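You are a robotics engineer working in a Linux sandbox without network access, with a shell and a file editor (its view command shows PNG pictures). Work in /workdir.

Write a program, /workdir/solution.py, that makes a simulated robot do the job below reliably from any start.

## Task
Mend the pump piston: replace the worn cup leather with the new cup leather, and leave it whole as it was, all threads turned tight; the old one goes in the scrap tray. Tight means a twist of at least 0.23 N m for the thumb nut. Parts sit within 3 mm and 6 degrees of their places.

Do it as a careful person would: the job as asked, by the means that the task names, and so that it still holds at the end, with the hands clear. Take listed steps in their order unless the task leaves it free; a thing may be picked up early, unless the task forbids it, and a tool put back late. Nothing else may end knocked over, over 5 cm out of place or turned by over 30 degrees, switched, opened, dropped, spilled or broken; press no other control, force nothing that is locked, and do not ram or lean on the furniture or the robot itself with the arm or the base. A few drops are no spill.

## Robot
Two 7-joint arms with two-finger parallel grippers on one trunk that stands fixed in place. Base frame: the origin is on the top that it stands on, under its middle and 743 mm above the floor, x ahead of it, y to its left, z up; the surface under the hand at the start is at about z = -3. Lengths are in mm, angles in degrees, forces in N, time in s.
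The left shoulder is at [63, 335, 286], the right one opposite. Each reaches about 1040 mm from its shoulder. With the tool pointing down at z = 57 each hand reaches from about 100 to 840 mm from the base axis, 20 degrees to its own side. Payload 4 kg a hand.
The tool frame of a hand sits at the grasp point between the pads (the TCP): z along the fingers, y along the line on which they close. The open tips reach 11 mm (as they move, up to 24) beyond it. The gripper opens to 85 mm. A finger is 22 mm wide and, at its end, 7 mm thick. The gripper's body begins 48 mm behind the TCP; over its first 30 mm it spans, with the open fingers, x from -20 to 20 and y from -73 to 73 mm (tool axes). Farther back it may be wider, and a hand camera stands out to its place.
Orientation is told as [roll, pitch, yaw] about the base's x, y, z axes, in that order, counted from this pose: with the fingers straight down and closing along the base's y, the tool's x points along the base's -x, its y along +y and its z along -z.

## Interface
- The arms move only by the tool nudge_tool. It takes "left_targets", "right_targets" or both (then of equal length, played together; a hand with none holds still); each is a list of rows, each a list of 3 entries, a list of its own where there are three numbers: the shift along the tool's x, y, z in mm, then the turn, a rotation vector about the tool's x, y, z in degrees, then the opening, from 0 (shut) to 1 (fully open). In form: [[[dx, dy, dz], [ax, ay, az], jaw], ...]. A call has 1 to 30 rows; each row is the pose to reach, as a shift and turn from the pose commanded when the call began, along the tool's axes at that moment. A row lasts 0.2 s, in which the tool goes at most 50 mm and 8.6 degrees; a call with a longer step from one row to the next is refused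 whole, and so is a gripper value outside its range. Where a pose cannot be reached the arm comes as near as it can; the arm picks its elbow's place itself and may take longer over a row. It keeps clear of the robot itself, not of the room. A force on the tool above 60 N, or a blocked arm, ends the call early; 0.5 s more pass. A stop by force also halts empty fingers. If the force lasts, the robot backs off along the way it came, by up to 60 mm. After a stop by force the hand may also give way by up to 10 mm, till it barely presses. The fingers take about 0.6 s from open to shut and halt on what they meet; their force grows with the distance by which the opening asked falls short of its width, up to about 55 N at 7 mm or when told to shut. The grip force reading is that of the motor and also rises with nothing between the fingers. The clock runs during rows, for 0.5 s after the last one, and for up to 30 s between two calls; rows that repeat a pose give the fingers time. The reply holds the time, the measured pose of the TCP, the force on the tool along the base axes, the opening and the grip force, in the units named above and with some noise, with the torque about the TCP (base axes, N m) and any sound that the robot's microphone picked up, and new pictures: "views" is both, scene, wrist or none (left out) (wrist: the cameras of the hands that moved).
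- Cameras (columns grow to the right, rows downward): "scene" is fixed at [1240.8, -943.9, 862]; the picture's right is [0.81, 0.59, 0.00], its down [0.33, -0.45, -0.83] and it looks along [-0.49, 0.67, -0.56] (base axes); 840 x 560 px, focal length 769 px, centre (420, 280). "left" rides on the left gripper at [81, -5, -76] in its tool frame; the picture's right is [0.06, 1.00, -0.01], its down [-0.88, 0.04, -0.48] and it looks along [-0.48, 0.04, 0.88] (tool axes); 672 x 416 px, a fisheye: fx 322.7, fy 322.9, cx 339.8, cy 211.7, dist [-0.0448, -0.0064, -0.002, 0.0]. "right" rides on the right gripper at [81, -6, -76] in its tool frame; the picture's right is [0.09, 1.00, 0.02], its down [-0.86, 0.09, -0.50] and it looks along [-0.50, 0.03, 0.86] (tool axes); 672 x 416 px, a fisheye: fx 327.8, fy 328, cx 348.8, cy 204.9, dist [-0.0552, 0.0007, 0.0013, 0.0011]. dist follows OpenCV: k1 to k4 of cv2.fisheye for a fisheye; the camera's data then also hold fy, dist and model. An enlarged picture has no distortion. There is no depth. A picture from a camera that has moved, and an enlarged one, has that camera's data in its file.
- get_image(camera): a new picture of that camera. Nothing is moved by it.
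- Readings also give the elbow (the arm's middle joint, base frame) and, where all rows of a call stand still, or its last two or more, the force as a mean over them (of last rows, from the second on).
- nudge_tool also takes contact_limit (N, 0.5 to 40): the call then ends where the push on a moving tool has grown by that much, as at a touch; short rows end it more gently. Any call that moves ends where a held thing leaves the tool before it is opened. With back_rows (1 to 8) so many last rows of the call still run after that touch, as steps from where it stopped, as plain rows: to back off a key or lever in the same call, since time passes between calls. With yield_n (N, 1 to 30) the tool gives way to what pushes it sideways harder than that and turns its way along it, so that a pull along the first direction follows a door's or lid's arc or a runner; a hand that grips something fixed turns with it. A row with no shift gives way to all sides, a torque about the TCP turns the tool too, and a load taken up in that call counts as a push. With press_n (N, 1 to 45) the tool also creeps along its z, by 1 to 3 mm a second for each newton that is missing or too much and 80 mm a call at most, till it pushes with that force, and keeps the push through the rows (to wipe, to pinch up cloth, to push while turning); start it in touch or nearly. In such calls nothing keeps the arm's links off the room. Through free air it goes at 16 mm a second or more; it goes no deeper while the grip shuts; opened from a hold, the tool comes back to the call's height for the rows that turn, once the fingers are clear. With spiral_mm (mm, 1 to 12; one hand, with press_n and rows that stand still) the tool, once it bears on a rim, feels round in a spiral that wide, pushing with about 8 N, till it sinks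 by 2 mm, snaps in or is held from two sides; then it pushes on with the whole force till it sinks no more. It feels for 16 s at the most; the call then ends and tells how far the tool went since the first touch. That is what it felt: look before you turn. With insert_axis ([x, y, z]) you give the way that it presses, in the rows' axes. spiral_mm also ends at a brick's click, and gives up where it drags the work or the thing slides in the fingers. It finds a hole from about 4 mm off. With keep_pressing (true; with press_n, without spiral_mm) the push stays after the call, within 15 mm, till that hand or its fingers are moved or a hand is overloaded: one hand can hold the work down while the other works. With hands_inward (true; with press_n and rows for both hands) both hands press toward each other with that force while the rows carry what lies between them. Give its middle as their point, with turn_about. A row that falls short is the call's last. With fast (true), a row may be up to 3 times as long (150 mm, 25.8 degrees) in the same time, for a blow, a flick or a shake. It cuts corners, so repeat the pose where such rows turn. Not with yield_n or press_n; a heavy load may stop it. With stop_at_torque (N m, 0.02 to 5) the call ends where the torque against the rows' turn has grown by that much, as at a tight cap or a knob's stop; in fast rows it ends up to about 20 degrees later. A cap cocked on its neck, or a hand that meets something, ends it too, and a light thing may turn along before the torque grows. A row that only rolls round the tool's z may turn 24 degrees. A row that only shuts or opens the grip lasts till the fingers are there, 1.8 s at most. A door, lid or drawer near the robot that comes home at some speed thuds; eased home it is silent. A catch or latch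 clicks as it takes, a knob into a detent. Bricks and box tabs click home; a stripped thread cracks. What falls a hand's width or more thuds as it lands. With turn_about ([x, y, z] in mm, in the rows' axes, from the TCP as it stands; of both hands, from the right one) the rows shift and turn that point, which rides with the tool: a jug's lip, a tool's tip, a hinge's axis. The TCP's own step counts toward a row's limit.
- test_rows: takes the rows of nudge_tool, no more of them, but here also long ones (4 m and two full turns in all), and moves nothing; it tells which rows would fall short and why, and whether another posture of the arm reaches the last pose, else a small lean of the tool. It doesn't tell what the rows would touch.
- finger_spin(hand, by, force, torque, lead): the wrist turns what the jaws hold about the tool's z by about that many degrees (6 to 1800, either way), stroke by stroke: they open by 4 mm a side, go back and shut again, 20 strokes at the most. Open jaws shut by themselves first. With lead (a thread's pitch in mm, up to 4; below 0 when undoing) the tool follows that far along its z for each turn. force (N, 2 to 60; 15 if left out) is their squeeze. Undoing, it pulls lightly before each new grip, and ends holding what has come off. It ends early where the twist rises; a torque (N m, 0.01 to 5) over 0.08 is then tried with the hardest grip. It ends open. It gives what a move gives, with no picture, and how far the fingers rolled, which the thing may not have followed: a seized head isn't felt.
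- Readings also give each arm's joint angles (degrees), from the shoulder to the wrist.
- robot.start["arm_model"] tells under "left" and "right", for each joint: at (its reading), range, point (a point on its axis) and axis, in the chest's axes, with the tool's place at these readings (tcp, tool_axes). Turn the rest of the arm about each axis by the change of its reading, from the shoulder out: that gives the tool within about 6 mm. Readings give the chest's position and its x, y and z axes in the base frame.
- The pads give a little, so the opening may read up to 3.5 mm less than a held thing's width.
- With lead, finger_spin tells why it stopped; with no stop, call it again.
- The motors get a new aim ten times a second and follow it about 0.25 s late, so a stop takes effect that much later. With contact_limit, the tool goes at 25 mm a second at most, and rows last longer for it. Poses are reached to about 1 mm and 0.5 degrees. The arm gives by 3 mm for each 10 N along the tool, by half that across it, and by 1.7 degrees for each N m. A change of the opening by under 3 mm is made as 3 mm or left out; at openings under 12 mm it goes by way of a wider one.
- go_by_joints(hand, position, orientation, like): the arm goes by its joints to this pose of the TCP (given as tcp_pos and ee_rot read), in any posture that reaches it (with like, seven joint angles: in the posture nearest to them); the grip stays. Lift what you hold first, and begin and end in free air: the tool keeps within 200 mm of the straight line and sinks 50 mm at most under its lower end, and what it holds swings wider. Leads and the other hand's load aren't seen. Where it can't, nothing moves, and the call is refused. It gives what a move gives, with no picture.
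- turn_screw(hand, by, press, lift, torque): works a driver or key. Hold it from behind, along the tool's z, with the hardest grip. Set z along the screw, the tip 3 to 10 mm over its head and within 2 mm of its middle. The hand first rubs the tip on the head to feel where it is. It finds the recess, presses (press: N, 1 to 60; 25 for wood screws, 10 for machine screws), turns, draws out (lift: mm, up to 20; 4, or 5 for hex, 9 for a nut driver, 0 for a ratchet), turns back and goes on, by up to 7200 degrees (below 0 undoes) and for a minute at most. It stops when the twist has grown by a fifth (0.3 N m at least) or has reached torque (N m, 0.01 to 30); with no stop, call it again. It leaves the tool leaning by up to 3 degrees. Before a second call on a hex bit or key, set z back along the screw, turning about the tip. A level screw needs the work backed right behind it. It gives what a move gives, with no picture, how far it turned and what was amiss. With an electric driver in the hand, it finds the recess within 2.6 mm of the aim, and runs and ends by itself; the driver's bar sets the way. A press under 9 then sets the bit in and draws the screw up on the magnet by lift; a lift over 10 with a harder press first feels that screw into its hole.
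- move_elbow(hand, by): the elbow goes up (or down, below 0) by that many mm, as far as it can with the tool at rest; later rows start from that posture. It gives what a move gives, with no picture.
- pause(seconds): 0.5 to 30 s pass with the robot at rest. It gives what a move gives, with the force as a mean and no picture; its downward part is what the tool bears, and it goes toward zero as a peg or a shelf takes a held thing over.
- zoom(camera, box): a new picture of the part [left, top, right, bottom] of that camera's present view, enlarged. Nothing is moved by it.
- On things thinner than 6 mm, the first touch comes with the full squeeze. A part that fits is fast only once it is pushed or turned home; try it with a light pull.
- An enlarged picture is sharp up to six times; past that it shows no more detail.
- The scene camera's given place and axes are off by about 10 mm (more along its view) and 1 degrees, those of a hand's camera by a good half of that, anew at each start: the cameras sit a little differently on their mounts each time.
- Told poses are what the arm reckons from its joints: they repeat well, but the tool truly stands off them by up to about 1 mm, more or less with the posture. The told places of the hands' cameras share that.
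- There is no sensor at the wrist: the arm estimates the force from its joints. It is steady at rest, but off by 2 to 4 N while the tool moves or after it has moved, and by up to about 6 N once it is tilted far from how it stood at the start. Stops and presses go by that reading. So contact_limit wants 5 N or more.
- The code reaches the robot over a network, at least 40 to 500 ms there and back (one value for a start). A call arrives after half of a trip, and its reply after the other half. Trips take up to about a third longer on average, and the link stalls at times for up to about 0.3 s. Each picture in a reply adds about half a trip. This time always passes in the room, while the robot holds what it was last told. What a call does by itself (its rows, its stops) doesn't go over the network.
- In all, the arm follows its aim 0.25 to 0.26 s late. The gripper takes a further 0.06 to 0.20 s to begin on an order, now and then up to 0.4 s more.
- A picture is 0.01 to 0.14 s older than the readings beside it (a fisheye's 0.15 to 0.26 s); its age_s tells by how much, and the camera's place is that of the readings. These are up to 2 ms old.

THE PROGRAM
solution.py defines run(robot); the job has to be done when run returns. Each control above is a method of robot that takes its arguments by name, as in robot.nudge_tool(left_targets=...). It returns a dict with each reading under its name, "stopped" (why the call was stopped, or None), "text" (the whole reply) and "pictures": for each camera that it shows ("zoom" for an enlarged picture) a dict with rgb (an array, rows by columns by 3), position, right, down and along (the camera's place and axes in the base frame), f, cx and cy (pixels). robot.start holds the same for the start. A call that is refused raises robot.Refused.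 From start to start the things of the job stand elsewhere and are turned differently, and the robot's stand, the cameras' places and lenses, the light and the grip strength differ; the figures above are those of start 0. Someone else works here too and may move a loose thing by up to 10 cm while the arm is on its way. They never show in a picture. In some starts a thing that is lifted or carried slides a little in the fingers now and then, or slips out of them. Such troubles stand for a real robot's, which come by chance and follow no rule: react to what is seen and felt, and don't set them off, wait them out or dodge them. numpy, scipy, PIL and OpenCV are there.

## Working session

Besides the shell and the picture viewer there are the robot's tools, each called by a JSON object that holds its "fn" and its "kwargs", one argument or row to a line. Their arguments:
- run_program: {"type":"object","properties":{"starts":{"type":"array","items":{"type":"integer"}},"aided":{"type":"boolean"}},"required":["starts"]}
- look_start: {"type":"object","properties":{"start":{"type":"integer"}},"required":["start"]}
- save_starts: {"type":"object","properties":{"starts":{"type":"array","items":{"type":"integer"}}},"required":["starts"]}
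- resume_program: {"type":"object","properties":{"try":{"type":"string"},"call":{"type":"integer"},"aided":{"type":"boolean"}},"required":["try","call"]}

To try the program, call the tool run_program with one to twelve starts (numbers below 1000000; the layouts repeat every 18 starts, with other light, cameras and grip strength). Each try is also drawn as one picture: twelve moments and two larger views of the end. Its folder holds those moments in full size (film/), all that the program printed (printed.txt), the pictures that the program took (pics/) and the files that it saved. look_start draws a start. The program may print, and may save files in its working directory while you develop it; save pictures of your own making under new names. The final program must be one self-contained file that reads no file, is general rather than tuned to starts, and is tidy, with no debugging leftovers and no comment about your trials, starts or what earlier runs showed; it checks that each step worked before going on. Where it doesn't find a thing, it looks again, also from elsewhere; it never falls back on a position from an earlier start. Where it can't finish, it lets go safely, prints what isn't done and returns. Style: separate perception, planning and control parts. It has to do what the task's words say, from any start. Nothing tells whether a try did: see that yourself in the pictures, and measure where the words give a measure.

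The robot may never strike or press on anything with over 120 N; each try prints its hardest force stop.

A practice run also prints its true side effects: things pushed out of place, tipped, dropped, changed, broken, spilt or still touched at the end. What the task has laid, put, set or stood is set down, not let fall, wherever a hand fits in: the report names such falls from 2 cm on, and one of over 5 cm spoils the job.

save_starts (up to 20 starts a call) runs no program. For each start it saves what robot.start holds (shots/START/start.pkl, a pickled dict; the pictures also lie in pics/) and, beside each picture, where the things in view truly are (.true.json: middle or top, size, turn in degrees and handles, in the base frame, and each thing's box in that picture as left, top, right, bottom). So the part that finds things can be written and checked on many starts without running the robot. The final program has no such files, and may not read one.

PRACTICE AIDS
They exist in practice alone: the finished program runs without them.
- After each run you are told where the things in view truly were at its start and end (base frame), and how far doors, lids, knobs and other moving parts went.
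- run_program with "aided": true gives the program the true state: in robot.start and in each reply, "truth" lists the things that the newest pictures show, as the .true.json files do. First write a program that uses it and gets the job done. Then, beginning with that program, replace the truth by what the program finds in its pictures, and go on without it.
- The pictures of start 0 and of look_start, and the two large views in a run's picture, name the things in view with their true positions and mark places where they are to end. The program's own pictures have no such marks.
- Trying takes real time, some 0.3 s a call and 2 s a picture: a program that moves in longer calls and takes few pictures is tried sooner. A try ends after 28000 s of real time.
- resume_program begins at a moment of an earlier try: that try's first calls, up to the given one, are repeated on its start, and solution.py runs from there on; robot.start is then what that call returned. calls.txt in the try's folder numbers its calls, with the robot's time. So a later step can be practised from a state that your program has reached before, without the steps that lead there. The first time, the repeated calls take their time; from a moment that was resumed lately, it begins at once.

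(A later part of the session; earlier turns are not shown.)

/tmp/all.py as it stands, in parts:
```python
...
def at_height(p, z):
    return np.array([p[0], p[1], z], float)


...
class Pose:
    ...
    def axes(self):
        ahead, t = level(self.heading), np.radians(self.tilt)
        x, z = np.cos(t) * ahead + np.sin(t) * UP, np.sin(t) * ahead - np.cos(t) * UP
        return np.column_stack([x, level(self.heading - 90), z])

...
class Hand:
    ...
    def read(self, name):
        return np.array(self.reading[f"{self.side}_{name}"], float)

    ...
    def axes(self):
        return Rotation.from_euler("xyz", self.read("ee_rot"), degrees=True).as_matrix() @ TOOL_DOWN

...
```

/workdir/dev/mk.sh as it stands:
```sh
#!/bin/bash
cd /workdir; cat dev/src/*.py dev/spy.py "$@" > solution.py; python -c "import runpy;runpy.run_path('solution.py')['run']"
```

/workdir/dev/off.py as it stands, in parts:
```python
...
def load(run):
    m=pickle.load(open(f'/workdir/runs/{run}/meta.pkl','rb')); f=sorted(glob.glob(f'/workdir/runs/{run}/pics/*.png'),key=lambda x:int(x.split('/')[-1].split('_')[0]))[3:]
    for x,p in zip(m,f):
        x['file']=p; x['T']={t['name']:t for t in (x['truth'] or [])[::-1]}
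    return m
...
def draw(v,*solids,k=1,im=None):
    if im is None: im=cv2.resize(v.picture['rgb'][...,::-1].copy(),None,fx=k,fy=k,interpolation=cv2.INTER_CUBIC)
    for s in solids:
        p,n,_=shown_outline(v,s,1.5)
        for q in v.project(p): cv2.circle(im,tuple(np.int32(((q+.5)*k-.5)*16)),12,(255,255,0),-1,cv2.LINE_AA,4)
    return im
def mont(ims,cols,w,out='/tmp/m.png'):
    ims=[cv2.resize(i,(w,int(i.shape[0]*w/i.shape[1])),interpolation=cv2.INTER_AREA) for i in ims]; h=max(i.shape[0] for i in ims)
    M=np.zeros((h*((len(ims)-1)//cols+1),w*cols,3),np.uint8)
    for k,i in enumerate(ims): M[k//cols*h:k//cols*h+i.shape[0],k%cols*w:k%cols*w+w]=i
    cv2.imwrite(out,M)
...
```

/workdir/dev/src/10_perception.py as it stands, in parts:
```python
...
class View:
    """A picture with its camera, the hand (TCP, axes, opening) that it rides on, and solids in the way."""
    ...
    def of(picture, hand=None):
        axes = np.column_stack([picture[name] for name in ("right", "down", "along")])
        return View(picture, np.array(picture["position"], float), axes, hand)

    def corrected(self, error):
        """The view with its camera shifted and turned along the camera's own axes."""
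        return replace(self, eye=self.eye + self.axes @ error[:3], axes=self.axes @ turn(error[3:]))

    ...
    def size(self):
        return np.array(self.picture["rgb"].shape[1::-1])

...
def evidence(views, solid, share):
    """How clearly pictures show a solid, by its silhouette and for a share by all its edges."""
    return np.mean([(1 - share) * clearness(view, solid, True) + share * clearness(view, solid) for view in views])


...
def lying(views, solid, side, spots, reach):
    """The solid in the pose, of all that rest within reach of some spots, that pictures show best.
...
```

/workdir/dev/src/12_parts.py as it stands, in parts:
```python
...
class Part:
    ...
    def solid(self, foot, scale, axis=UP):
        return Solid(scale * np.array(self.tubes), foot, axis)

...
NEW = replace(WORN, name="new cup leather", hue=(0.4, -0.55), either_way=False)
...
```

{"fn": "run_program", "kwargs": {
  "starts": [100,101,102,103,104,105,106,107,108,109,110,111]
}}

```text
start 100: the program ran to its end; ended at 891 s after 350 calls; force stops 0; side effects: none; picture: runs/026_start100/film.png
truly, at the start (base frame, mm): new cup leather middle [576.0, 2.0, -1.0], turned -103.0 degrees; brass follower middle [535.0, -97.0, 32.0], turned 5.0 degrees; valve rubber middle [535.0, -97.0, 47.0], turned 5.0 degrees; valve weight middle [535.0, -97.0, 57.0], turned 5.0 degrees; valve cage middle [535.0, -97.0, 55.0], turned 5.0 degrees; thumb nut middle [535.0, -97.0, 90.0], turned 5.0 degrees; worn cup leather middle [535.0, -97.0, 25.0], turned 5.0 degrees; scrap tray top [831.0, -63.0, -5.0], turned -4.0 degrees; pump piston leaflet middle [495.0, 258.0, 122.0], turned 22.0 degrees; firebrick middle [314.0, -316.0, 2.0], turned 4.0 degrees
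truly, at the end (base frame, mm): new cup leather middle [535.0, -97.0, 25.0], turned -85.0 degrees; brass follower middle [535.0, -96.0, 32.0], turned 100.0 degrees; valve rubber middle [535.0, -96.0, 47.0], turned 95.0 degrees; valve weight middle [535.0, -96.0, 57.0], turned 88.0 degrees; valve cage middle [535.0, -96.0, 55.0], turned -85.0 degrees; thumb nut middle [535.0, -97.0, 90.0], turned 36.0 degrees; worn cup leather middle [830.0, -62.0, 3.0], turned -45.0 degrees; scrap tray top [831.0, -63.0, -5.0], turned -4.0 degrees; pump piston leaflet middle [495.0, 258.0, 122.0], turned 22.0 degrees; tallow crock middle [748.0, 376.0, 22.0], turned 24.0 degrees; firebrick middle [314.0, -316.0, 2.0], turned 4.0 degrees
The piston is mended.

start 101: the program ran to its end; ended at 1251 s after 487 calls; force stops 0; side effects: none; picture: runs/026_start101/film.png
truly, at the start (base frame, mm): new cup leather middle [430.0, -105.0, -1.0], turned 87.0 degrees; brass follower middle [464.0, -9.0, 32.0], turned 6.0 degrees; valve rubber middle [464.0, -9.0, 47.0], turned 6.0 degrees; valve weight middle [464.0, -9.0, 57.0], turned 6.0 degrees; valve cage middle [464.0, -9.0, 55.0], turned 6.0 degrees; thumb nut middle [464.0, -9.0, 92.0], turned 68.0 degrees; worn cup leather middle [464.0, -9.0, 25.0], turned 6.0 degrees; scrap tray top [736.0, 32.0, -5.0], turned 13.0 degrees; pump piston leaflet middle [424.0, 297.0, 117.0], turned 19.0 degrees; firebrick middle [301.0, -171.0, 2.0], turned -7.0 degrees
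truly, at the end (base frame, mm): new cup leather middle [464.0, -9.0, 25.0], turned 67.0 degrees; brass follower middle [464.0, -9.0, 32.0], turned 84.0 degrees; valve rubber middle [464.0, -10.0, 47.0], turned -179.0 degrees; valve weight middle [464.0, -10.0, 57.0], turned -176.0 degrees; valve cage middle [463.0, -9.0, 55.0], turned 5.0 degrees; thumb nut middle [464.0, -9.0, 90.0], turned 5.0 degrees; worn cup leather middle [736.0, 31.0, 3.0], turned -34.0 degrees; scrap tray top [736.0, 32.0, -5.0], turned 13.0 degrees; pump piston leaflet middle [424.0, 297.0, 117.0], turned 19.0 degrees; tallow crock middle [750.0, 436.0, 21.0], turned -8.0 degrees
valve cage: it does not go down the rod
valve cage: it does not go down the rod
thumb nut: the thumb nut slipped out of the fingers
thumb nut: the fingers closed to 0 mm instead of 30
thumb nut: the thumb nut slipped out of the fingers
The piston is mended.

start 102: the program ran to its end; ended at 912 s after 353 calls; force stops 0; side effects: none; picture: runs/026_start102/film.png
truly, at the start (base frame, mm): new cup leather middle [633.0, -147.0, 8.0], turned -161.0 degrees; brass follower middle [583.0, -35.0, 44.0], turned 4.0 degrees; valve rubber middle [583.0, -35.0, 60.0], turned 4.0 degrees; valve weight middle [583.0, -35.0, 70.0], turned 4.0 degrees; valve cage middle [583.0, -35.0, 68.0], turned 4.0 degrees; thumb nut middle [583.0, -35.0, 107.0], turned 169.0 degrees; worn cup leather middle [583.0, -35.0, 36.0], turned 4.0 degrees; scrap tray top [896.0, 30.0, 4.0], turned -10.0 degrees; pump piston leaflet middle [391.0, 187.0, 129.0], turned 14.0 degrees; firebrick middle [386.0, -284.0, 11.0], turned -14.0 degrees
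truly, at the end (base frame, mm): new cup leather middle [583.0, -34.0, 36.0], turned -20.0 degrees; brass follower middle [583.0, -35.0, 44.0], turned -86.0 degrees; valve rubber middle [583.0, -36.0, 60.0], turned -76.0 degrees; valve weight middle [583.0, -34.0, 70.0], turned 85.0 degrees; valve cage middle [583.0, -34.0, 68.0], turned -82.0 degrees; thumb nut middle [583.0, -35.0, 106.0], turned 165.0 degrees; worn cup leather middle [898.0, 31.0, 13.0], turned -66.0 degrees; scrap tray top [896.0, 30.0, 4.0], turned -10.0 degrees; pump piston leaflet middle [391.0, 187.0, 129.0], turned 14.0 degrees; firebrick middle [386.0, -284.0, 11.0], turned -14.0 degrees
thumb nut: the thumb nut slipped out of the fingers
The piston is mended.

start 103: the program ran to its end; ended at 1047 s after 374 calls; force stops 0; side effects: none; picture: runs/026_start103/film.png
truly, at the start (base frame, mm): new cup leather middle [284.0, -149.0, 8.0], turned 159.0 degrees; brass follower middle [144.0, -171.0, 42.0], turned 90.0 degrees; valve rubber middle [144.0, -171.0, 57.0], turned 90.0 degrees; valve weight middle [144.0, -171.0, 67.0], turned 90.0 degrees; valve cage middle [144.0, -171.0, 65.0], turned 90.0 degrees; thumb nut middle [144.0, -171.0, 103.0], turned -104.0 degrees; worn cup leather middle [144.0, -171.0, 35.0], turned 90.0 degrees; scrap tray top [122.0, 109.0, 4.0], turned 88.0 degrees; firebrick middle [389.0, -345.0, 11.0], turned 43.0 degrees
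truly, at the end (base frame, mm): new cup leather middle [144.0, -171.0, 35.0], turned -81.0 degrees; brass follower middle [145.0, -172.0, 42.0], turned -127.0 degrees; valve rubber middle [144.0, -172.0, 57.0], turned 63.0 degrees; valve weight middle [145.0, -171.0, 67.0], turned 32.0 degrees; valve cage middle [144.0, -172.0, 65.0], turned 91.0 degrees; thumb nut middle [144.0, -171.0, 101.0], turned -58.0 degrees; worn cup leather middle [123.0, 108.0, 12.0], turned -169.0 degrees; scrap tray top [122.0, 109.0, 4.0], turned 88.0 degrees; firebrick middle [389.0, -345.0, 11.0], turned 43.0 degrees
brass follower: the fingers closed to 0 mm instead of 27
The piston is mended.

start 104: the program ran to its end; ended at 841 s after 337 calls; force stops 0; side effects: none; picture: runs/026_start104/film.png
truly, at the start (base frame, mm): new cup leather middle [551.0, 72.0, 5.0], turned -21.0 degrees; brass follower middle [492.0, -93.0, 42.0], turned 2.0 degrees; valve rubber middle [492.0, -93.0, 59.0], turned 2.0 degrees; valve cage middle [492.0, -93.0, 68.0], turned 2.0 degrees; thumb nut middle [492.0, -93.0, 111.0], turned -12.0 degrees; worn cup leather middle [492.0, -93.0, 34.0], turned 2.0 degrees; scrap tray top [657.0, -166.0, 0.0], turned 167.0 degrees; pump piston leaflet middle [488.0, 246.0, 132.0], turned 8.0 degrees; firebrick middle [327.0, -313.0, 7.0], turned -43.0 degrees
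truly, at the end (base frame, mm): new cup leather middle [492.0, -93.0, 34.0], turned -31.0 degrees; brass follower middle [492.0, -93.0, 42.0], turned -81.0 degrees; valve rubber middle [492.0, -93.0, 59.0], turned 98.0 degrees; valve weight middle [492.0, -93.0, 70.0], turned 67.0 degrees; valve cage middle [492.0, -93.0, 68.0], turned 92.0 degrees; thumb nut middle [492.0, -93.0, 108.0], turned -161.0 degrees; worn cup leather middle [657.0, -164.0, 9.0], turned 148.0 degrees; scrap tray top [658.0, -166.0, 0.0], turned 167.0 degrees; pump piston leaflet middle [488.0, 246.0, 132.0], turned 8.0 degrees; firebrick middle [327.0, -313.0, 7.0], turned -43.0 degrees
valve weight: the valve weight slipped out of the fingers
The piston is mended.

start 105: the program ran to its end; ended at 882 s after 331 calls; force stops 0; side effects: none; picture: runs/026_start105/film.png
truly, at the start (base frame, mm): new cup leather middle [577.0, 54.0, 8.0], turned 7.0 degrees; brass follower middle [528.0, -41.0, 42.0], turned 4.0 degrees; valve rubber middle [528.0, -41.0, 57.0], turned 4.0 degrees; valve weight middle [528.0, -41.0, 67.0], turned 4.0 degrees; valve cage middle [528.0, -41.0, 65.0], turned 4.0 degrees; thumb nut middle [528.0, -41.0, 103.0], turned 42.0 degrees; worn cup leather middle [528.0, -41.0, 35.0], turned 4.0 degrees; scrap tray top [703.0, -133.0, 3.0], turned 133.0 degrees; pump piston leaflet middle [409.0, 195.0, 132.0], turned 0.0 degrees; firebrick middle [393.0, -236.0, 11.0], turned 32.0 degrees; scrap tray middle [703.0, -133.0, 11.0], turned 133.0 degrees
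truly, at the end (base frame, mm): new cup leather middle [528.0, -41.0, 35.0], turned 6.0 degrees; brass follower middle [528.0, -41.0, 42.0], turned -102.0 degrees; valve rubber middle [528.0, -41.0, 57.0], turned 55.0 degrees; valve weight middle [528.0, -41.0, 67.0], turned 125.0 degrees; valve cage middle [528.0, -41.0, 65.0], turned 95.0 degrees; thumb nut middle [528.0, -41.0, 101.0], turned 177.0 degrees; worn cup leather middle [703.0, -130.0, 12.0], turned 170.0 degrees; scrap tray top [704.0, -133.0, 3.0], turned 133.0 degrees; pump piston leaflet middle [409.0, 195.0, 132.0], turned 0.0 degrees; firebrick middle [393.0, -236.0, 11.0], turned 32.0 degrees; tallow crock middle [746.0, 414.0, 30.0], turned 5.0 degrees
thumb nut: the fingers closed to 0 mm instead of 31
The piston is mended.

start 106: the program ran to its end; ended at 1395 s after 494 calls; force stops 0; side effects: none; picture: runs/026_start106/film.png
truly, at the start (base frame, mm): new cup leather middle [577.0, -303.0, 7.0], turned -97.0 degrees; brass follower middle [560.0, -149.0, 41.0], turned 0.0 degrees; valve rubber middle [560.0, -149.0, 57.0], turned 0.0 degrees; valve weight middle [560.0, -149.0, 67.0], turned 0.0 degrees; valve cage middle [560.0, -149.0, 65.0], turned 0.0 degrees; thumb nut middle [560.0, -149.0, 104.0], turned -115.0 degrees; worn cup leather middle [560.0, -149.0, 34.0], turned 0.0 degrees; scrap tray top [858.0, -140.0, 2.0], turned 19.0 degrees; pump piston leaflet middle [530.0, 70.0, 142.0], turned -12.0 degrees; firebrick middle [360.0, -346.0, 10.0], turned 34.0 degrees
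truly, at the end (base frame, mm): new cup leather middle [560.0, -324.0, 7.0], turned -116.0 degrees; brass follower middle [328.0, -233.0, 10.0], turned 179.0 degrees; valve rubber middle [675.0, -245.0, 2.0], turned 0.0 degrees; valve weight middle [471.0, -148.0, 5.0], turned 0.0 degrees; valve cage middle [389.0, -119.0, 28.0], turned 1.0 degrees; thumb nut middle [698.0, -148.0, 6.0], turned 177.0 degrees; worn cup leather middle [860.0, -140.0, 11.0], turned -53.0 degrees; scrap tray top [858.0, -140.0, 2.0], turned 19.0 degrees; pump piston leaflet middle [530.0, 70.0, 142.0], turned -12.0 degrees; firebrick middle [360.0, -346.0, 10.0], turned 34.0 degrees
new cup leather: the new cup leather slipped out of the fingers
new cup leather: it has slid in the fingers
new cup leather: the new cup leather slipped out of the fingers
new cup leather: the new cup leather slipped out of the fingers
Stopped: the tries with the new cup leather failed. Not done: fit the new cup leather; fit the brass follower; fit the valve rubber; fit the valve weight; fit the valve cage; screw the thumb nut tight.

start 107: the program ran to its end; ended at 871 s after 356 calls; force stops 0; side effects: none; picture: runs/026_start107/film.png
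truly, at the start (base frame, mm): new cup leather middle [383.0, -14.0, 7.0], turned 39.0 degrees; brass follower middle [402.0, -124.0, 44.0], turned -4.0 degrees; valve rubber middle [402.0, -124.0, 60.0], turned -4.0 degrees; valve cage middle [402.0, -124.0, 69.0], turned -4.0 degrees; thumb nut middle [402.0, -124.0, 108.0], turned -4.0 degrees; worn cup leather middle [402.0, -124.0, 36.0], turned -4.0 degrees; scrap tray top [707.0, -112.0, 3.0], turned 7.0 degrees; pump piston leaflet middle [342.0, 230.0, 122.0], turned 7.0 degrees; firebrick middle [191.0, -313.0, 10.0], turned -28.0 degrees; scrap tray middle [707.0, -112.0, 12.0], turned 7.0 degrees
truly, at the end (base frame, mm): new cup leather middle [402.0, -124.0, 36.0], turned -143.0 degrees; brass follower middle [403.0, -124.0, 44.0], turned -100.0 degrees; valve rubber middle [401.0, -124.0, 60.0], turned -95.0 degrees; valve cage middle [403.0, -125.0, 69.0], turned 86.0 degrees; thumb nut middle [402.0, -124.0, 108.0], turned 135.0 degrees; worn cup leather middle [707.0, -110.0, 12.0], turned -46.0 degrees; scrap tray top [708.0, -112.0, 3.0], turned 7.0 degrees; pump piston leaflet middle [342.0, 230.0, 122.0], turned 7.0 degrees; tallow crock middle [709.0, 295.0, 28.0], turned 45.0 degrees
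The piston is mended.

start 108: the program ran to its end; ended at 953 s after 355 calls; force stops 0; side effects: none; picture: runs/026_start108/film.png
truly, at the start (base frame, mm): new cup leather middle [551.0, 51.0, 5.0], turned -109.0 degrees; brass follower middle [589.0, -119.0, 39.0], turned -5.0 degrees; valve rubber middle [589.0, -119.0, 54.0], turned -5.0 degrees; valve weight middle [589.0, -119.0, 64.0], turned -5.0 degrees; valve cage middle [589.0, -119.0, 62.0], turned -5.0 degrees; thumb nut middle [589.0, -119.0, 99.0], turned -5.0 degrees; worn cup leather middle [589.0, -119.0, 32.0], turned -5.0 degrees; scrap tray top [878.0, -144.0, 0.0], turned 3.0 degrees; firebrick middle [342.0, -280.0, 8.0], turned -23.0 degrees; pump piston leaflet middle [517.0, 223.0, 139.0], turned -7.0 degrees
truly, at the end (base frame, mm): new cup leather middle [589.0, -119.0, 32.0], turned -125.0 degrees; brass follower middle [590.0, -119.0, 39.0], turned 87.0 degrees; valve rubber middle [589.0, -119.0, 54.0], turned -106.0 degrees; valve weight middle [589.0, -119.0, 64.0], turned 85.0 degrees; valve cage middle [590.0, -119.0, 62.0], turned 85.0 degrees; thumb nut middle [589.0, -119.0, 99.0], turned -111.0 degrees; worn cup leather middle [880.0, -144.0, 9.0], turned -56.0 degrees; scrap tray top [878.0, -144.0, 0.0], turned 3.0 degrees; pump piston leaflet middle [517.0, 223.0, 139.0], turned -7.0 degrees; firebrick middle [342.0, -280.0, 8.0], turned -23.0 degrees
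The piston is mended.

start 109: the program ran to its end; ended at 1260 s after 452 calls; force stops 0; side effects: none; picture: runs/026_start109/film.png
truly, at the start (base frame, mm): new cup leather middle [456.0, -209.0, 0.0], turned -123.0 degrees; brass follower middle [498.0, -113.0, 35.0], turned -6.0 degrees; valve rubber middle [498.0, -113.0, 51.0], turned -6.0 degrees; valve weight middle [498.0, -113.0, 62.0], turned -6.0 degrees; valve cage middle [498.0, -113.0, 60.0], turned -6.0 degrees; thumb nut middle [498.0, -113.0, 100.0], turned 100.0 degrees; worn cup leather middle [498.0, -113.0, 28.0], turned -6.0 degrees; scrap tray top [800.0, -106.0, -5.0], turned 3.0 degrees; pump piston leaflet middle [493.0, 215.0, 131.0], turned -17.0 degrees; firebrick middle [341.0, -296.0, 2.0], turned -49.0 degrees
truly, at the end (base frame, mm): new cup leather middle [498.0, -113.0, 28.0], turned -143.0 degrees; brass follower middle [499.0, -113.0, 35.0], turned 155.0 degrees; valve rubber middle [499.0, -112.0, 51.0], turned 95.0 degrees; valve weight middle [499.0, -113.0, 62.0], turned 84.0 degrees; valve cage middle [498.0, -113.0, 60.0], turned -96.0 degrees; thumb nut middle [498.0, -113.0, 98.0], turned 131.0 degrees; worn cup leather middle [801.0, -106.0, 4.0], turned -46.0 degrees; scrap tray top [800.0, -106.0, -5.0], turned 3.0 degrees; pump piston leaflet middle [493.0, 215.0, 131.0], turned -17.0 degrees; firebrick middle [341.0, -296.0, 2.0], turned -49.0 degrees
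thumb nut: the thumb nut slipped out of the fingers
thumb nut: the fingers closed to 0 mm instead of 32
brass follower: the brass follower slipped out of the fingers
The piston is mended.

start 110: the program ran to its end; ended at 906 s after 322 calls; force stops 0; side effects: none; picture: runs/026_start110/film.png
truly, at the start (base frame, mm): new cup leather middle [596.0, 9.0, 3.0], turned 48.0 degrees; brass follower middle [557.0, -72.0, 40.0], turned 6.0 degrees; valve rubber middle [557.0, -72.0, 56.0], turned 6.0 degrees; valve weight middle [557.0, -72.0, 67.0], turned 6.0 degrees; valve cage middle [557.0, -72.0, 64.0], turned 6.0 degrees; thumb nut middle [557.0, -72.0, 106.0], turned 31.0 degrees; worn cup leather middle [557.0, -72.0, 32.0], turned 6.0 degrees; scrap tray top [842.0, -25.0, -1.0], turned -3.0 degrees; firebrick middle [406.0, -310.0, 6.0], turned 43.0 degrees; pump piston leaflet middle [473.0, 214.0, 125.0], turned 2.0 degrees
truly, at the end (base frame, mm): new cup leather middle [557.0, -73.0, 32.0], turned 78.0 degrees; brass follower middle [557.0, -73.0, 39.0], turned 78.0 degrees; valve rubber middle [558.0, -72.0, 56.0], turned -76.0 degrees; valve weight middle [558.0, -73.0, 66.0], turned -65.0 degrees; valve cage middle [558.0, -72.0, 64.0], turned -83.0 degrees; thumb nut middle [557.0, -72.0, 103.0], turned -6.0 degrees; worn cup leather middle [844.0, -23.0, 7.0], turned -44.0 degrees; scrap tray top [843.0, -25.0, -1.0], turned -3.0 degrees; pump piston leaflet middle [473.0, 214.0, 125.0], turned 2.0 degrees; firebrick middle [406.0, -310.0, 6.0], turned 43.0 degrees; tallow crock middle [774.0, 399.0, 26.0], turned -2.0 degrees
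The piston is mended.

start 111: the program ran to its end; ended at 850 s after 350 calls; force stops 0; side effects: none; picture: runs/026_start111/film.png
truly, at the start (base frame, mm): new cup leather middle [456.0, 5.0, 3.0], turned -131.0 degrees; brass follower middle [348.0, -98.0, 40.0], turned -5.0 degrees; valve rubber middle [348.0, -98.0, 57.0], turned -5.0 degrees; valve weight middle [348.0, -98.0, 68.0], turned -5.0 degrees; valve cage middle [348.0, -98.0, 66.0], turned -5.0 degrees; thumb nut middle [348.0, -98.0, 106.0], turned -5.0 degrees; worn cup leather middle [348.0, -98.0, 32.0], turned -5.0 degrees; scrap tray top [591.0, -106.0, -2.0], turned -82.0 degrees; pump piston leaflet middle [386.0, 212.0, 125.0], turned 12.0 degrees; firebrick middle [209.0, -239.0, 5.0], turned 32.0 degrees; scrap tray middle [591.0, -106.0, 8.0], turned -82.0 degrees
truly, at the end (base frame, mm): new cup leather middle [348.0, -98.0, 32.0], turned -161.0 degrees; brass follower middle [347.0, -98.0, 40.0], turned -134.0 degrees; valve rubber middle [347.0, -97.0, 57.0], turned -5.0 degrees; valve weight middle [347.0, -97.0, 68.0], turned -63.0 degrees; valve cage middle [348.0, -98.0, 66.0], turned 85.0 degrees; thumb nut middle [348.0, -98.0, 106.0], turned 47.0 degrees; worn cup leather middle [592.0, -104.0, 7.0], turned -15.0 degrees; scrap tray top [591.0, -106.0, -2.0], turned -82.0 degrees; pump piston leaflet middle [386.0, 212.0, 125.0], turned 12.0 degrees; tallow crock middle [656.0, 362.0, 24.0], turned -33.0 degrees; pump barrel middle [808.0, 330.0, 75.0], turned 40.0 degrees
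The piston is mended.
```

View /workdir/runs/026_start106/film.png

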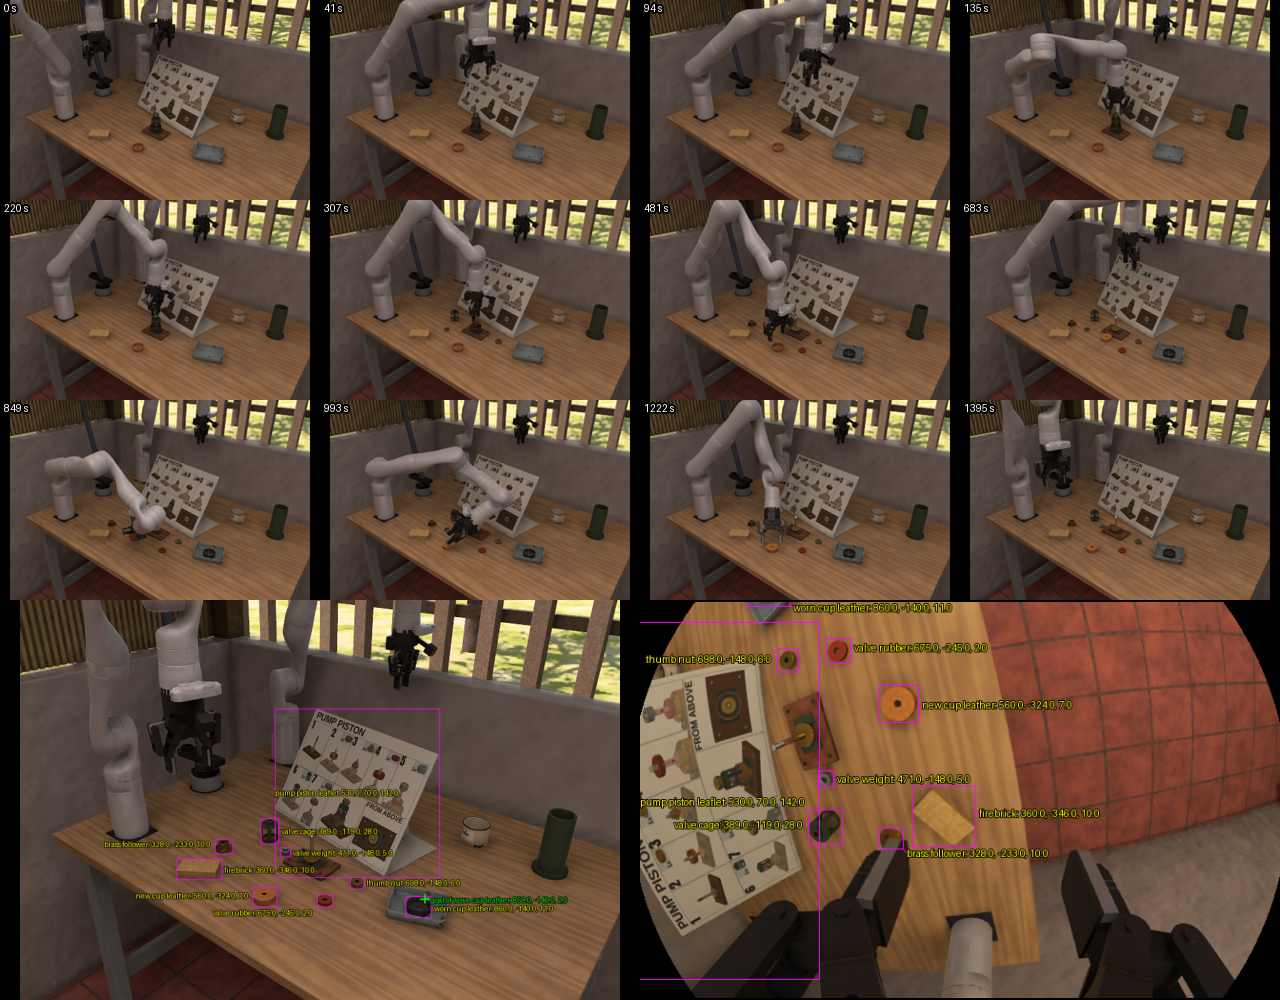

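```bash
cd /workdir && cp solution.py dev/clean_026.py; ls runs/026_start106 runs/026_start106/pics | tr '\n' ' '; sed -n '195,260p' runs/026_start106/calls.txt | cut -c1-200
```

```text
runs/026_start106: calls.txt film film.png pics printed.txt solution.py  runs/026_start106/pics: 000_left.json 000_left.png 000_right.json 000_right.png 000_scene.json 000_scene.png 010_scene.json 010_scene.png 013_right.json 013_right.png 014_zoom.json 014_zoom.png 017_right.json 017_right.png 018_zoom.json 018_zoom.png 021_right.json 021_right.png 022_zoom.json 022_zoom.png 025_right.json 025_right.png 026_zoom.json 026_zoom.png 030_zoom.json 030_zoom.png 034_zoom.json 034_zoom.png 038_zoom.json 038_zoom.png 042_zoom.json 042_zoom.png 047_right.json 047_right.png 050_right.json 050_right.png 053_right.json 053_right.png 056_zoom.json 056_zoom.png 202_right.json 202_right.png 205_right.json 205_right.png 220_right.json 220_right.png 222_right.json 222_right.png 223_zoom.json 223_zoom.png 226_zoom.json 226_zoom.png 234_zoom.json 234_zoom.png 237_zoom.json 237_zoom.png 240_right.json 240_right.png 243_right.json 243_right.png 245_right.json 245_right.png 248_right.json 248_right.png 252_zoom.json 252_zoom.png 254_zoom.json 254_zoom.png 262_zoom.json 262_zoom.png 274_zoom.json 274_zoom.png 277_zoom.json 277_zoom.png 288_zoom.json 288_zoom.png 290_zoom.json 290_zoom.png 293_right.json 293_right.png 296_right.json 296_right.png 299_right.json 299_right.png 301_right.json 301_right.png 304_zoom.json 304_zoom.png 306_zoom.json 306_zoom.png 317_zoom.json 317_zoom.png 319_zoom.json 319_zoom.png 324_right.json 324_right.png 327_right.json 327_right.png 329_right.json 329_right.png 331_right.json 331_right.png 335_zoom.json 335_zoom.png 338_zoom.json 338_zoom.png 354_zoom.json 354_zoom.png 357_zoom.json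 357_zoom.png 372_zoom.json 372_zoom.png 375_zoom.json 375_zoom.png 391_zoom.json 391_zoom.png 394_zoom.json 394_zoom.png 409_zoom.json 409_zoom.png 412_zoom.json 412_zoom.png 428_zoom.json 428_zoom.png 431_zoom.json 431_zoom.png 445_zoom.json 445_zoom.png 448_zoom.json 448_zoom.png 463_zoom.json 463_zoom.png 466_zoom.json 466_zoom.png 483_zoom.json 483_zoom.png 486_zoom.json 486_zoom.png 502_zoom.json 502_zoom.png 504_zoom.json 504_zoom.png 518_zoom.json 518_zoom.png 521_zoom.json 521_zoom.png 536_zoom.json 536_zoom.png 539_zoom.json 539_zoom.png 195 510.0 s zoom
196 517.6 s nudge_tool
197 521.4 s nudge_tool
198 521.8 s get_image
199 523.2 s move_elbow
200 527.9 s nudge_tool
201 528.2 s get_image
202 532.7 s nudge_tool
203 533.0 s get_image
204 537.5 s nudge_tool
205 537.9 s get_image
206 548.9 s move_elbow
207 555.8 s nudge_tool
208 557.2 s nudge_tool
209 557.5 s zoom
210 562.9 s nudge_tool
211 563.2 s zoom
212 575.0 s nudge_tool
213 576.0 s nudge_tool
214 578.1 s nudge_tool
215 579.9 s nudge_tool
216 581.7 s nudge_tool
217 585.1 s nudge_tool
218 585.5 s zoom
219 587.2 s nudge_tool
220 594.1 s nudge_tool
221 597.8 s nudge_tool
222 599.5 s nudge_tool
223 601.2 s nudge_tool
224 602.9 s nudge_tool
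225 604.3 s nudge_tool
226 605.3 s nudge_tool
227 608.2 s move_elbow
228 612.4 s nudge_tool
229 612.7 s zoom
230 615.0 s move_elbow
231 619.7 s nudge_tool
232 620.0 s zoom
233 630.0 s nudge_tool
234 631.0 s nudge_tool
235 633.1 s nudge_tool
236 635.2 s nudge_tool
237 637.1 s nudge_tool
238 645.4 s nudge_tool
239 646.7 s nudge_tool
240 649.0 s move_elbow
241 654.1 s nudge_tool
242 654.4 s zoom
243 659.1 s nudge_tool
244 659.5 s zoom
245 667.0 s nudge_tool
246 670.9 s nudge_tool
247 671.2 s get_image
248 673.2 s move_elbow
249 677.9 s nudge_tool
250 678.2 s get_image
251 682.7 s nudge_tool
252 683.0 s get_image
253 687.5 s nudge_tool
254 687.9 s get_image
255 699.3 s move_elbow
256 706.0 s nudge_tool
257 706.4 s zoom
258 711.7 s nudge_tool
259 712.1 s zoom
260 721.7 s move_elbow
```

```bash
cd /workdir && dev/mk.sh dev/log.py && cat dev/ev.sh dev/ctx.sh
```

```text
#!/bin/bash
# ev.sh run from-pattern lines
sed -n "/$2/,\$p" /workdir/runs/$1/printed.txt | grep -E '^#(<|  lying|!|DROP|> (park|scrap|thread|screw|grip))' | sed -E 's/array//g; s/ False//g; s/ cpu [0-9]+//; s/ +/ /g; s/ cup leather//g; s/(valve|brass|thumb) //g' | cut -c1-${W:-130} | head -${3:-30}
#!/bin/bash
# ctx.sh run pattern before after max
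grep -n -m${5:-3} -B${3:-5} -A${4:-2} -- "$2" /workdir/runs/$1/printed.txt | sed -E 's/ +nudge_//; s/ T -?[0-9.]+//; s/, /,/g' | cut -c1-${W:-250}
```

{"fn": "run_program", "kwargs": {
  "starts": [106,101,109],
  "aided": true
}}

```text
start 106: the program ran to its end; ended at 963 s after 351 calls; force stops 0; side effects: none; picture: runs/027_start106/film.png
truly, at the start (base frame, mm): new cup leather middle [577.0, -303.0, 7.0], turned -97.0 degrees; brass follower middle [560.0, -149.0, 41.0], turned 0.0 degrees; valve rubber middle [560.0, -149.0, 57.0], turned 0.0 degrees; valve weight middle [560.0, -149.0, 67.0], turned 0.0 degrees; valve cage middle [560.0, -149.0, 65.0], turned 0.0 degrees; thumb nut middle [560.0, -149.0, 104.0], turned -115.0 degrees; worn cup leather middle [560.0, -149.0, 34.0], turned 0.0 degrees; scrap tray top [858.0, -140.0, 2.0], turned 19.0 degrees; pump piston leaflet middle [530.0, 70.0, 142.0], turned -12.0 degrees; firebrick middle [360.0, -346.0, 10.0], turned 34.0 degrees
truly, at the end (base frame, mm): new cup leather middle [559.0, -149.0, 34.0], turned 143.0 degrees; brass follower middle [559.0, -149.0, 41.0], turned 65.0 degrees; valve rubber middle [560.0, -149.0, 57.0], turned -81.0 degrees; valve weight middle [560.0, -149.0, 67.0], turned 4.0 degrees; valve cage middle [560.0, -149.0, 65.0], turned -89.0 degrees; thumb nut middle [560.0, -149.0, 102.0], turned 53.0 degrees; worn cup leather middle [859.0, -139.0, 11.0], turned -50.0 degrees; scrap tray top [858.0, -140.0, 2.0], turned 19.0 degrees; pump piston leaflet middle [530.0, 70.0, 142.0], turned -12.0 degrees; firebrick middle [360.0, -346.0, 10.0], turned 34.0 degrees
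0, -160.3] F [0.2, 0.3, -1.3] T 0.14 w 61.6 0.1 j [15, 38, -8, 82, 6, 60, -5]  
  nudge_ 963.0 1024 r [494.8, -446.0, 371.0] [0.1, -0.1, 165.1] F [0.45, 0.56, -1.17] T -0.13 w 61.6 0.0 j [-13, 19, 4, 72, -1, 90, 1]  
                                                                                                                                                                                                                                                                                                                                                                                                                                                                                                                                                                                                                                                                                                                                                                                                                                                                                                                                                                                                                                                                                                                                                                                                                                                                                                                                                                                                                                                                                                                                                                                                                                                                                                                                                                                                                                                                                                                                                                                                                                                                                                                                                                                                                                                                       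                 
valve weight: the valve weight slipped out of the fingers | The piston is mended.

start 101: the program ran to its end; ended at 819 s after 332 calls; force stops 0; side effects: none; picture: runs/027_start101/film.png
truly, at the start (base frame, mm): new cup leather middle [430.0, -105.0, -1.0], turned 87.0 degrees; brass follower middle [464.0, -9.0, 32.0], turned 6.0 degrees; valve rubber middle [464.0, -9.0, 47.0], turned 6.0 degrees; valve weight middle [464.0, -9.0, 57.0], turned 6.0 degrees; valve cage middle [464.0, -9.0, 55.0], turned 6.0 degrees; thumb nut middle [464.0, -9.0, 92.0], turned 68.0 degrees; worn cup leather middle [464.0, -9.0, 25.0], turned 6.0 degrees; scrap tray top [736.0, 32.0, -5.0], turned 13.0 degrees; pump piston leaflet middle [424.0, 297.0, 117.0], turned 19.0 degrees; firebrick middle [301.0, -171.0, 2.0], turned -7.0 degrees
truly, at the end (base frame, mm): new cup leather middle [464.0, -9.0, 25.0], turned 57.0 degrees; brass follower middle [464.0, -9.0, 32.0], turned -95.0 degrees; valve rubber middle [465.0, -9.0, 47.0], turned 76.0 degrees; valve weight middle [465.0, -9.0, 57.0], turned 93.0 degrees; valve cage middle [464.0, -9.0, 55.0], turned 96.0 degrees; thumb nut middle [464.0, -9.0, 90.0], turned -171.0 degrees; worn cup leather middle [737.0, 31.0, 3.0], turned -34.0 degrees; scrap tray top [736.0, 32.0, -5.0], turned 13.0 degrees; pump piston leaflet middle [424.0, 297.0, 117.0], turned 19.0 degrees; tallow crock middle [750.0, 436.0, 21.0], turned -8.0 degrees
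 nut True [464.   -8.3  83.3] err [0.  0.7 0.2] yaw -171.0 tilt 0/0 [ 0.1  0.3 -1. ]
#! The piston is mended.
#> free_hands  call 331 cpu 49
  nudge_ 818.8 875 r [494.5, -446.3, 370.1] [-0.2, -0.1, 164.9] F [-0.97, -0.3, 0.48] T 0.16 w 59.1 0.1 j [-13, 19, 4, 72, -1, 89, 1]  
                                                                                                                                                                                                                                                                                                                                                                                                                                                                                                                                                                                                                                                                                                                                                                                                                                                                                                                                                                                                                                                                                                                                                                                                                                                                                                                                                                                                                                                                                                                                                                                                                                                                                                                                                                                                                                                                                                                                                                                                                                                                                                                                                                                                           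                                                                             
The piston is mended.

start 109: the program ran to its end; ended at 938 s after 351 calls; force stops 0; side effects: none; picture: runs/027_start109/film.png
truly, at the start (base frame, mm): new cup leather middle [456.0, -209.0, 0.0], turned -123.0 degrees; brass follower middle [498.0, -113.0, 35.0], turned -6.0 degrees; valve rubber middle [498.0, -113.0, 51.0], turned -6.0 degrees; valve weight middle [498.0, -113.0, 62.0], turned -6.0 degrees; valve cage middle [498.0, -113.0, 60.0], turned -6.0 degrees; thumb nut middle [498.0, -113.0, 100.0], turned 100.0 degrees; worn cup leather middle [498.0, -113.0, 28.0], turned -6.0 degrees; scrap tray top [800.0, -106.0, -5.0], turned 3.0 degrees; pump piston leaflet middle [493.0, 215.0, 131.0], turned -17.0 degrees; firebrick middle [341.0, -296.0, 2.0], turned -49.0 degrees
truly, at the end (base frame, mm): new cup leather middle [498.0, -113.0, 28.0], turned -143.0 degrees; brass follower middle [498.0, -113.0, 35.0], turned 68.0 degrees; valve rubber middle [498.0, -113.0, 51.0], turned 74.0 degrees; valve weight middle [499.0, -113.0, 62.0], turned -81.0 degrees; valve cage middle [498.0, -112.0, 60.0], turned -96.0 degrees; thumb nut middle [498.0, -113.0, 98.0], turned 70.0 degrees; worn cup leather middle [801.0, -107.0, 4.0], turned -46.0 degrees; scrap tray top [800.0, -106.0, -5.0], turned 3.0 degrees; pump piston leaflet middle [493.0, 215.0, 131.0], turned -17.0 degrees; firebrick middle [341.0, -296.0, 2.0], turned -49.0 degrees
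ilt 0/0 [ 0.2  0.2 -1.5]
#! The piston is mended.
#> free_hands  call 350 cpu 47
  nudge_ 938.3 956 r [494.4, -446.7, 369.4] [-0.2, 0.0, 164.9] F [-0.09, 1.07, -0.26] T 0.07 w 63.1 0.2 j [-11, 19, 6, 72, -2, 89, 2]  
                                                                                                                                                                                                                                                                                                                                                                                                                                                                                                                                                                                                                                                                                                                                                                                                                                                                                                                                                                                                                                                                                                                                                                                                                                                                                                                                                                                                                                                                                                                                                                                                                                                                                                                                                                                                                                                                                                                                                                                                                                                                                                                                                                                                                                                                       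                 
valve rubber: the valve rubber slipped out of the fingers | The piston is mended.
```

```bash
cd /workdir && cat > dev/pm.py <<'EOF'
import sys,glob,cv2,numpy as np
run,a,b=sys.argv[1],int(sys.argv[2]),int(sys.argv[3]); kind=sys.argv[4] if len(sys.argv)>4 else 'zoom'; cols=int(sys.argv[5]) if len(sys.argv)>5 else 8
F=[f for f in sorted(glob.glob(f'/workdir/runs/{run}/pics/*_{kind}.png')) if a<=int(f.split('/')[-1].split('_')[0])<=b]
w=1600//cols; ims=[]
for f in F:
    i=cv2.imread(f); i=cv2.resize(i,(w,int(i.shape[0]*w/i.shape[1])),interpolation=cv2.INTER_AREA); cv2.putText(i,f.split('/')[-1][:3],(3,16),0,.55,(0,255,255),2); ims.append(i)
h=max(i.shape[0] for i in ims); M=np.zeros((h*((len(ims)-1)//cols+1),w*cols,3),np.uint8)
for k,i in enumerate(ims): M[k//cols*h:k//cols*h+i.shape[0],k%cols*w:k%cols*w+w]=i
cv2.imwrite('/tmp/m.png',M)
EOF
python dev/pm.py 026_start106 226 540
```

```text
(no output)
```

View /tmp/m.png

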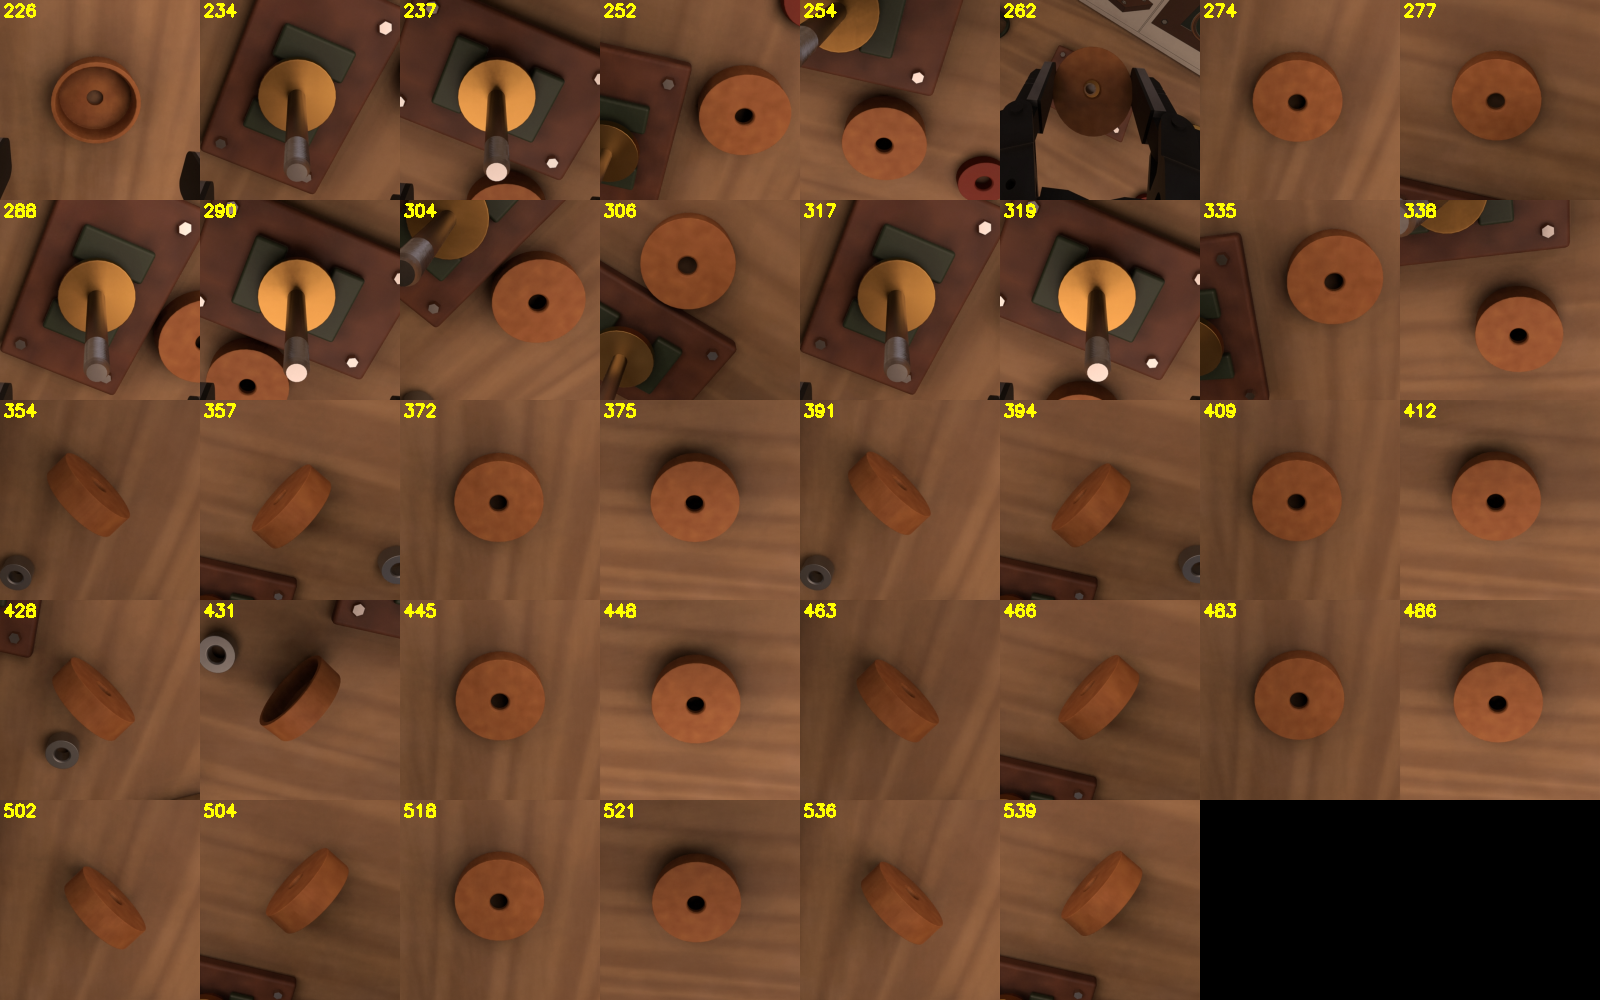

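```bash
cd /workdir && grep -A3 "#< survey" runs/027_start106/printed.txt | head -3; cat runs/026_start106/pics/354_zoom.json; cat > dev/cup.py <<'EOF'
exec(open('/workdir/dev/off.py').read())
import re
def surveyed(run):
    s=re.search(r'#< survey \w+ Piston\(foot=array\(\[(.*?)\]\), scale=(?:np.float64\()?([\d.]+).*?\) \[(.*?)\]',open(f'/workdir/runs/{run}/printed.txt').read(),re.S)
    return np.array(s.group(1).split(','),float),float(s.group(2)),np.array(s.group(3).split(),float)
def rawview(run,n,err,kind='zoom'):
    j=json.load(open(f'/workdir/runs/{run}/pics/{n:03d}_{kind}.json')); j['rgb']=cv2.imread(f'/workdir/runs/{run}/pics/{n:03d}_{kind}.png')[...,::-1].copy()
    return View.of(j).corrected(err)
def hit(v,z):
    l=v.picture; d=v.axes@[(v.size[0]/2-l['cx'])/l['f'],(v.size[1]/2-l['cy'])/l['f'],1]; return v.eye+d*(z-v.eye[2])/d[2]
EOF
cat > /tmp/a.py <<'EOF'
exec(open('/workdir/dev/cup.py').read())
foot,sc,err=surveyed('027_start106'); ims=[];R=[]
for a,b in (252,254),(372,375),(354,357),(428,431):
    V=[rawview('026_start106',n,err) for n in (a,b)]; p=at_height(hit(V[0],foot[2]+12),foot[2])
    s=lying(V,NEW.solid(p,sc),90,[p],30); print(a,s.lean,s.middle,s.lowest-foot[2],evidence(V,s,.3)); ims+=[draw(v,s) for v in V]; R.append((s.foot,s.axis))
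pickle.dump(R,open('/tmp/cup.pkl','wb'))
mont(ims,4,400)
EOF
python /tmp/a.py
```

```text
#< survey right Piston(foot=array([ 559.7, -148.4,   -1.7]), scale=np.float64(1.00630575033214), slack=np.float64(2.2818964784746085)) [ 0.9 10.5  0.1 -0.2 -0.2 -0.2] Oblong(p=array([ 859.4, -138.8,    2.3]), size=array([130.1, 104.7]), heading=19.29004669189453, rim=22.0) 44.476719234340734
#> bring thumb nut call 39 cpu 16
#> grip thumb nut call 39 cpu 17
{"position": [601.9, -245.7, 196.0], "right": [0.2022, -0.9753, -0.089], "down": [-0.8916, -0.221, 0.3953], "along": [-0.4051, -0.0006, -0.9143], "f": 1026.7, "cx": 224.1, "cy": 320.4, "age_s": 0.246}252 179.99893921656508 [ 600.6  -226.91    5.29] -1.2658419123424463 0.746411432906676
372 179.99939482201657 [ 558.74 -323.49    5.32] -1.2288298605357746 0.7664254265599695
354 92.05296894804812 [ 519.58 -261.72   26.02] -0.032893210170882314 0.8197563728454269
428 92.06873480466146 [ 486.97 -234.33   25.75] -0.29949472302068547 0.8345567784155823
```

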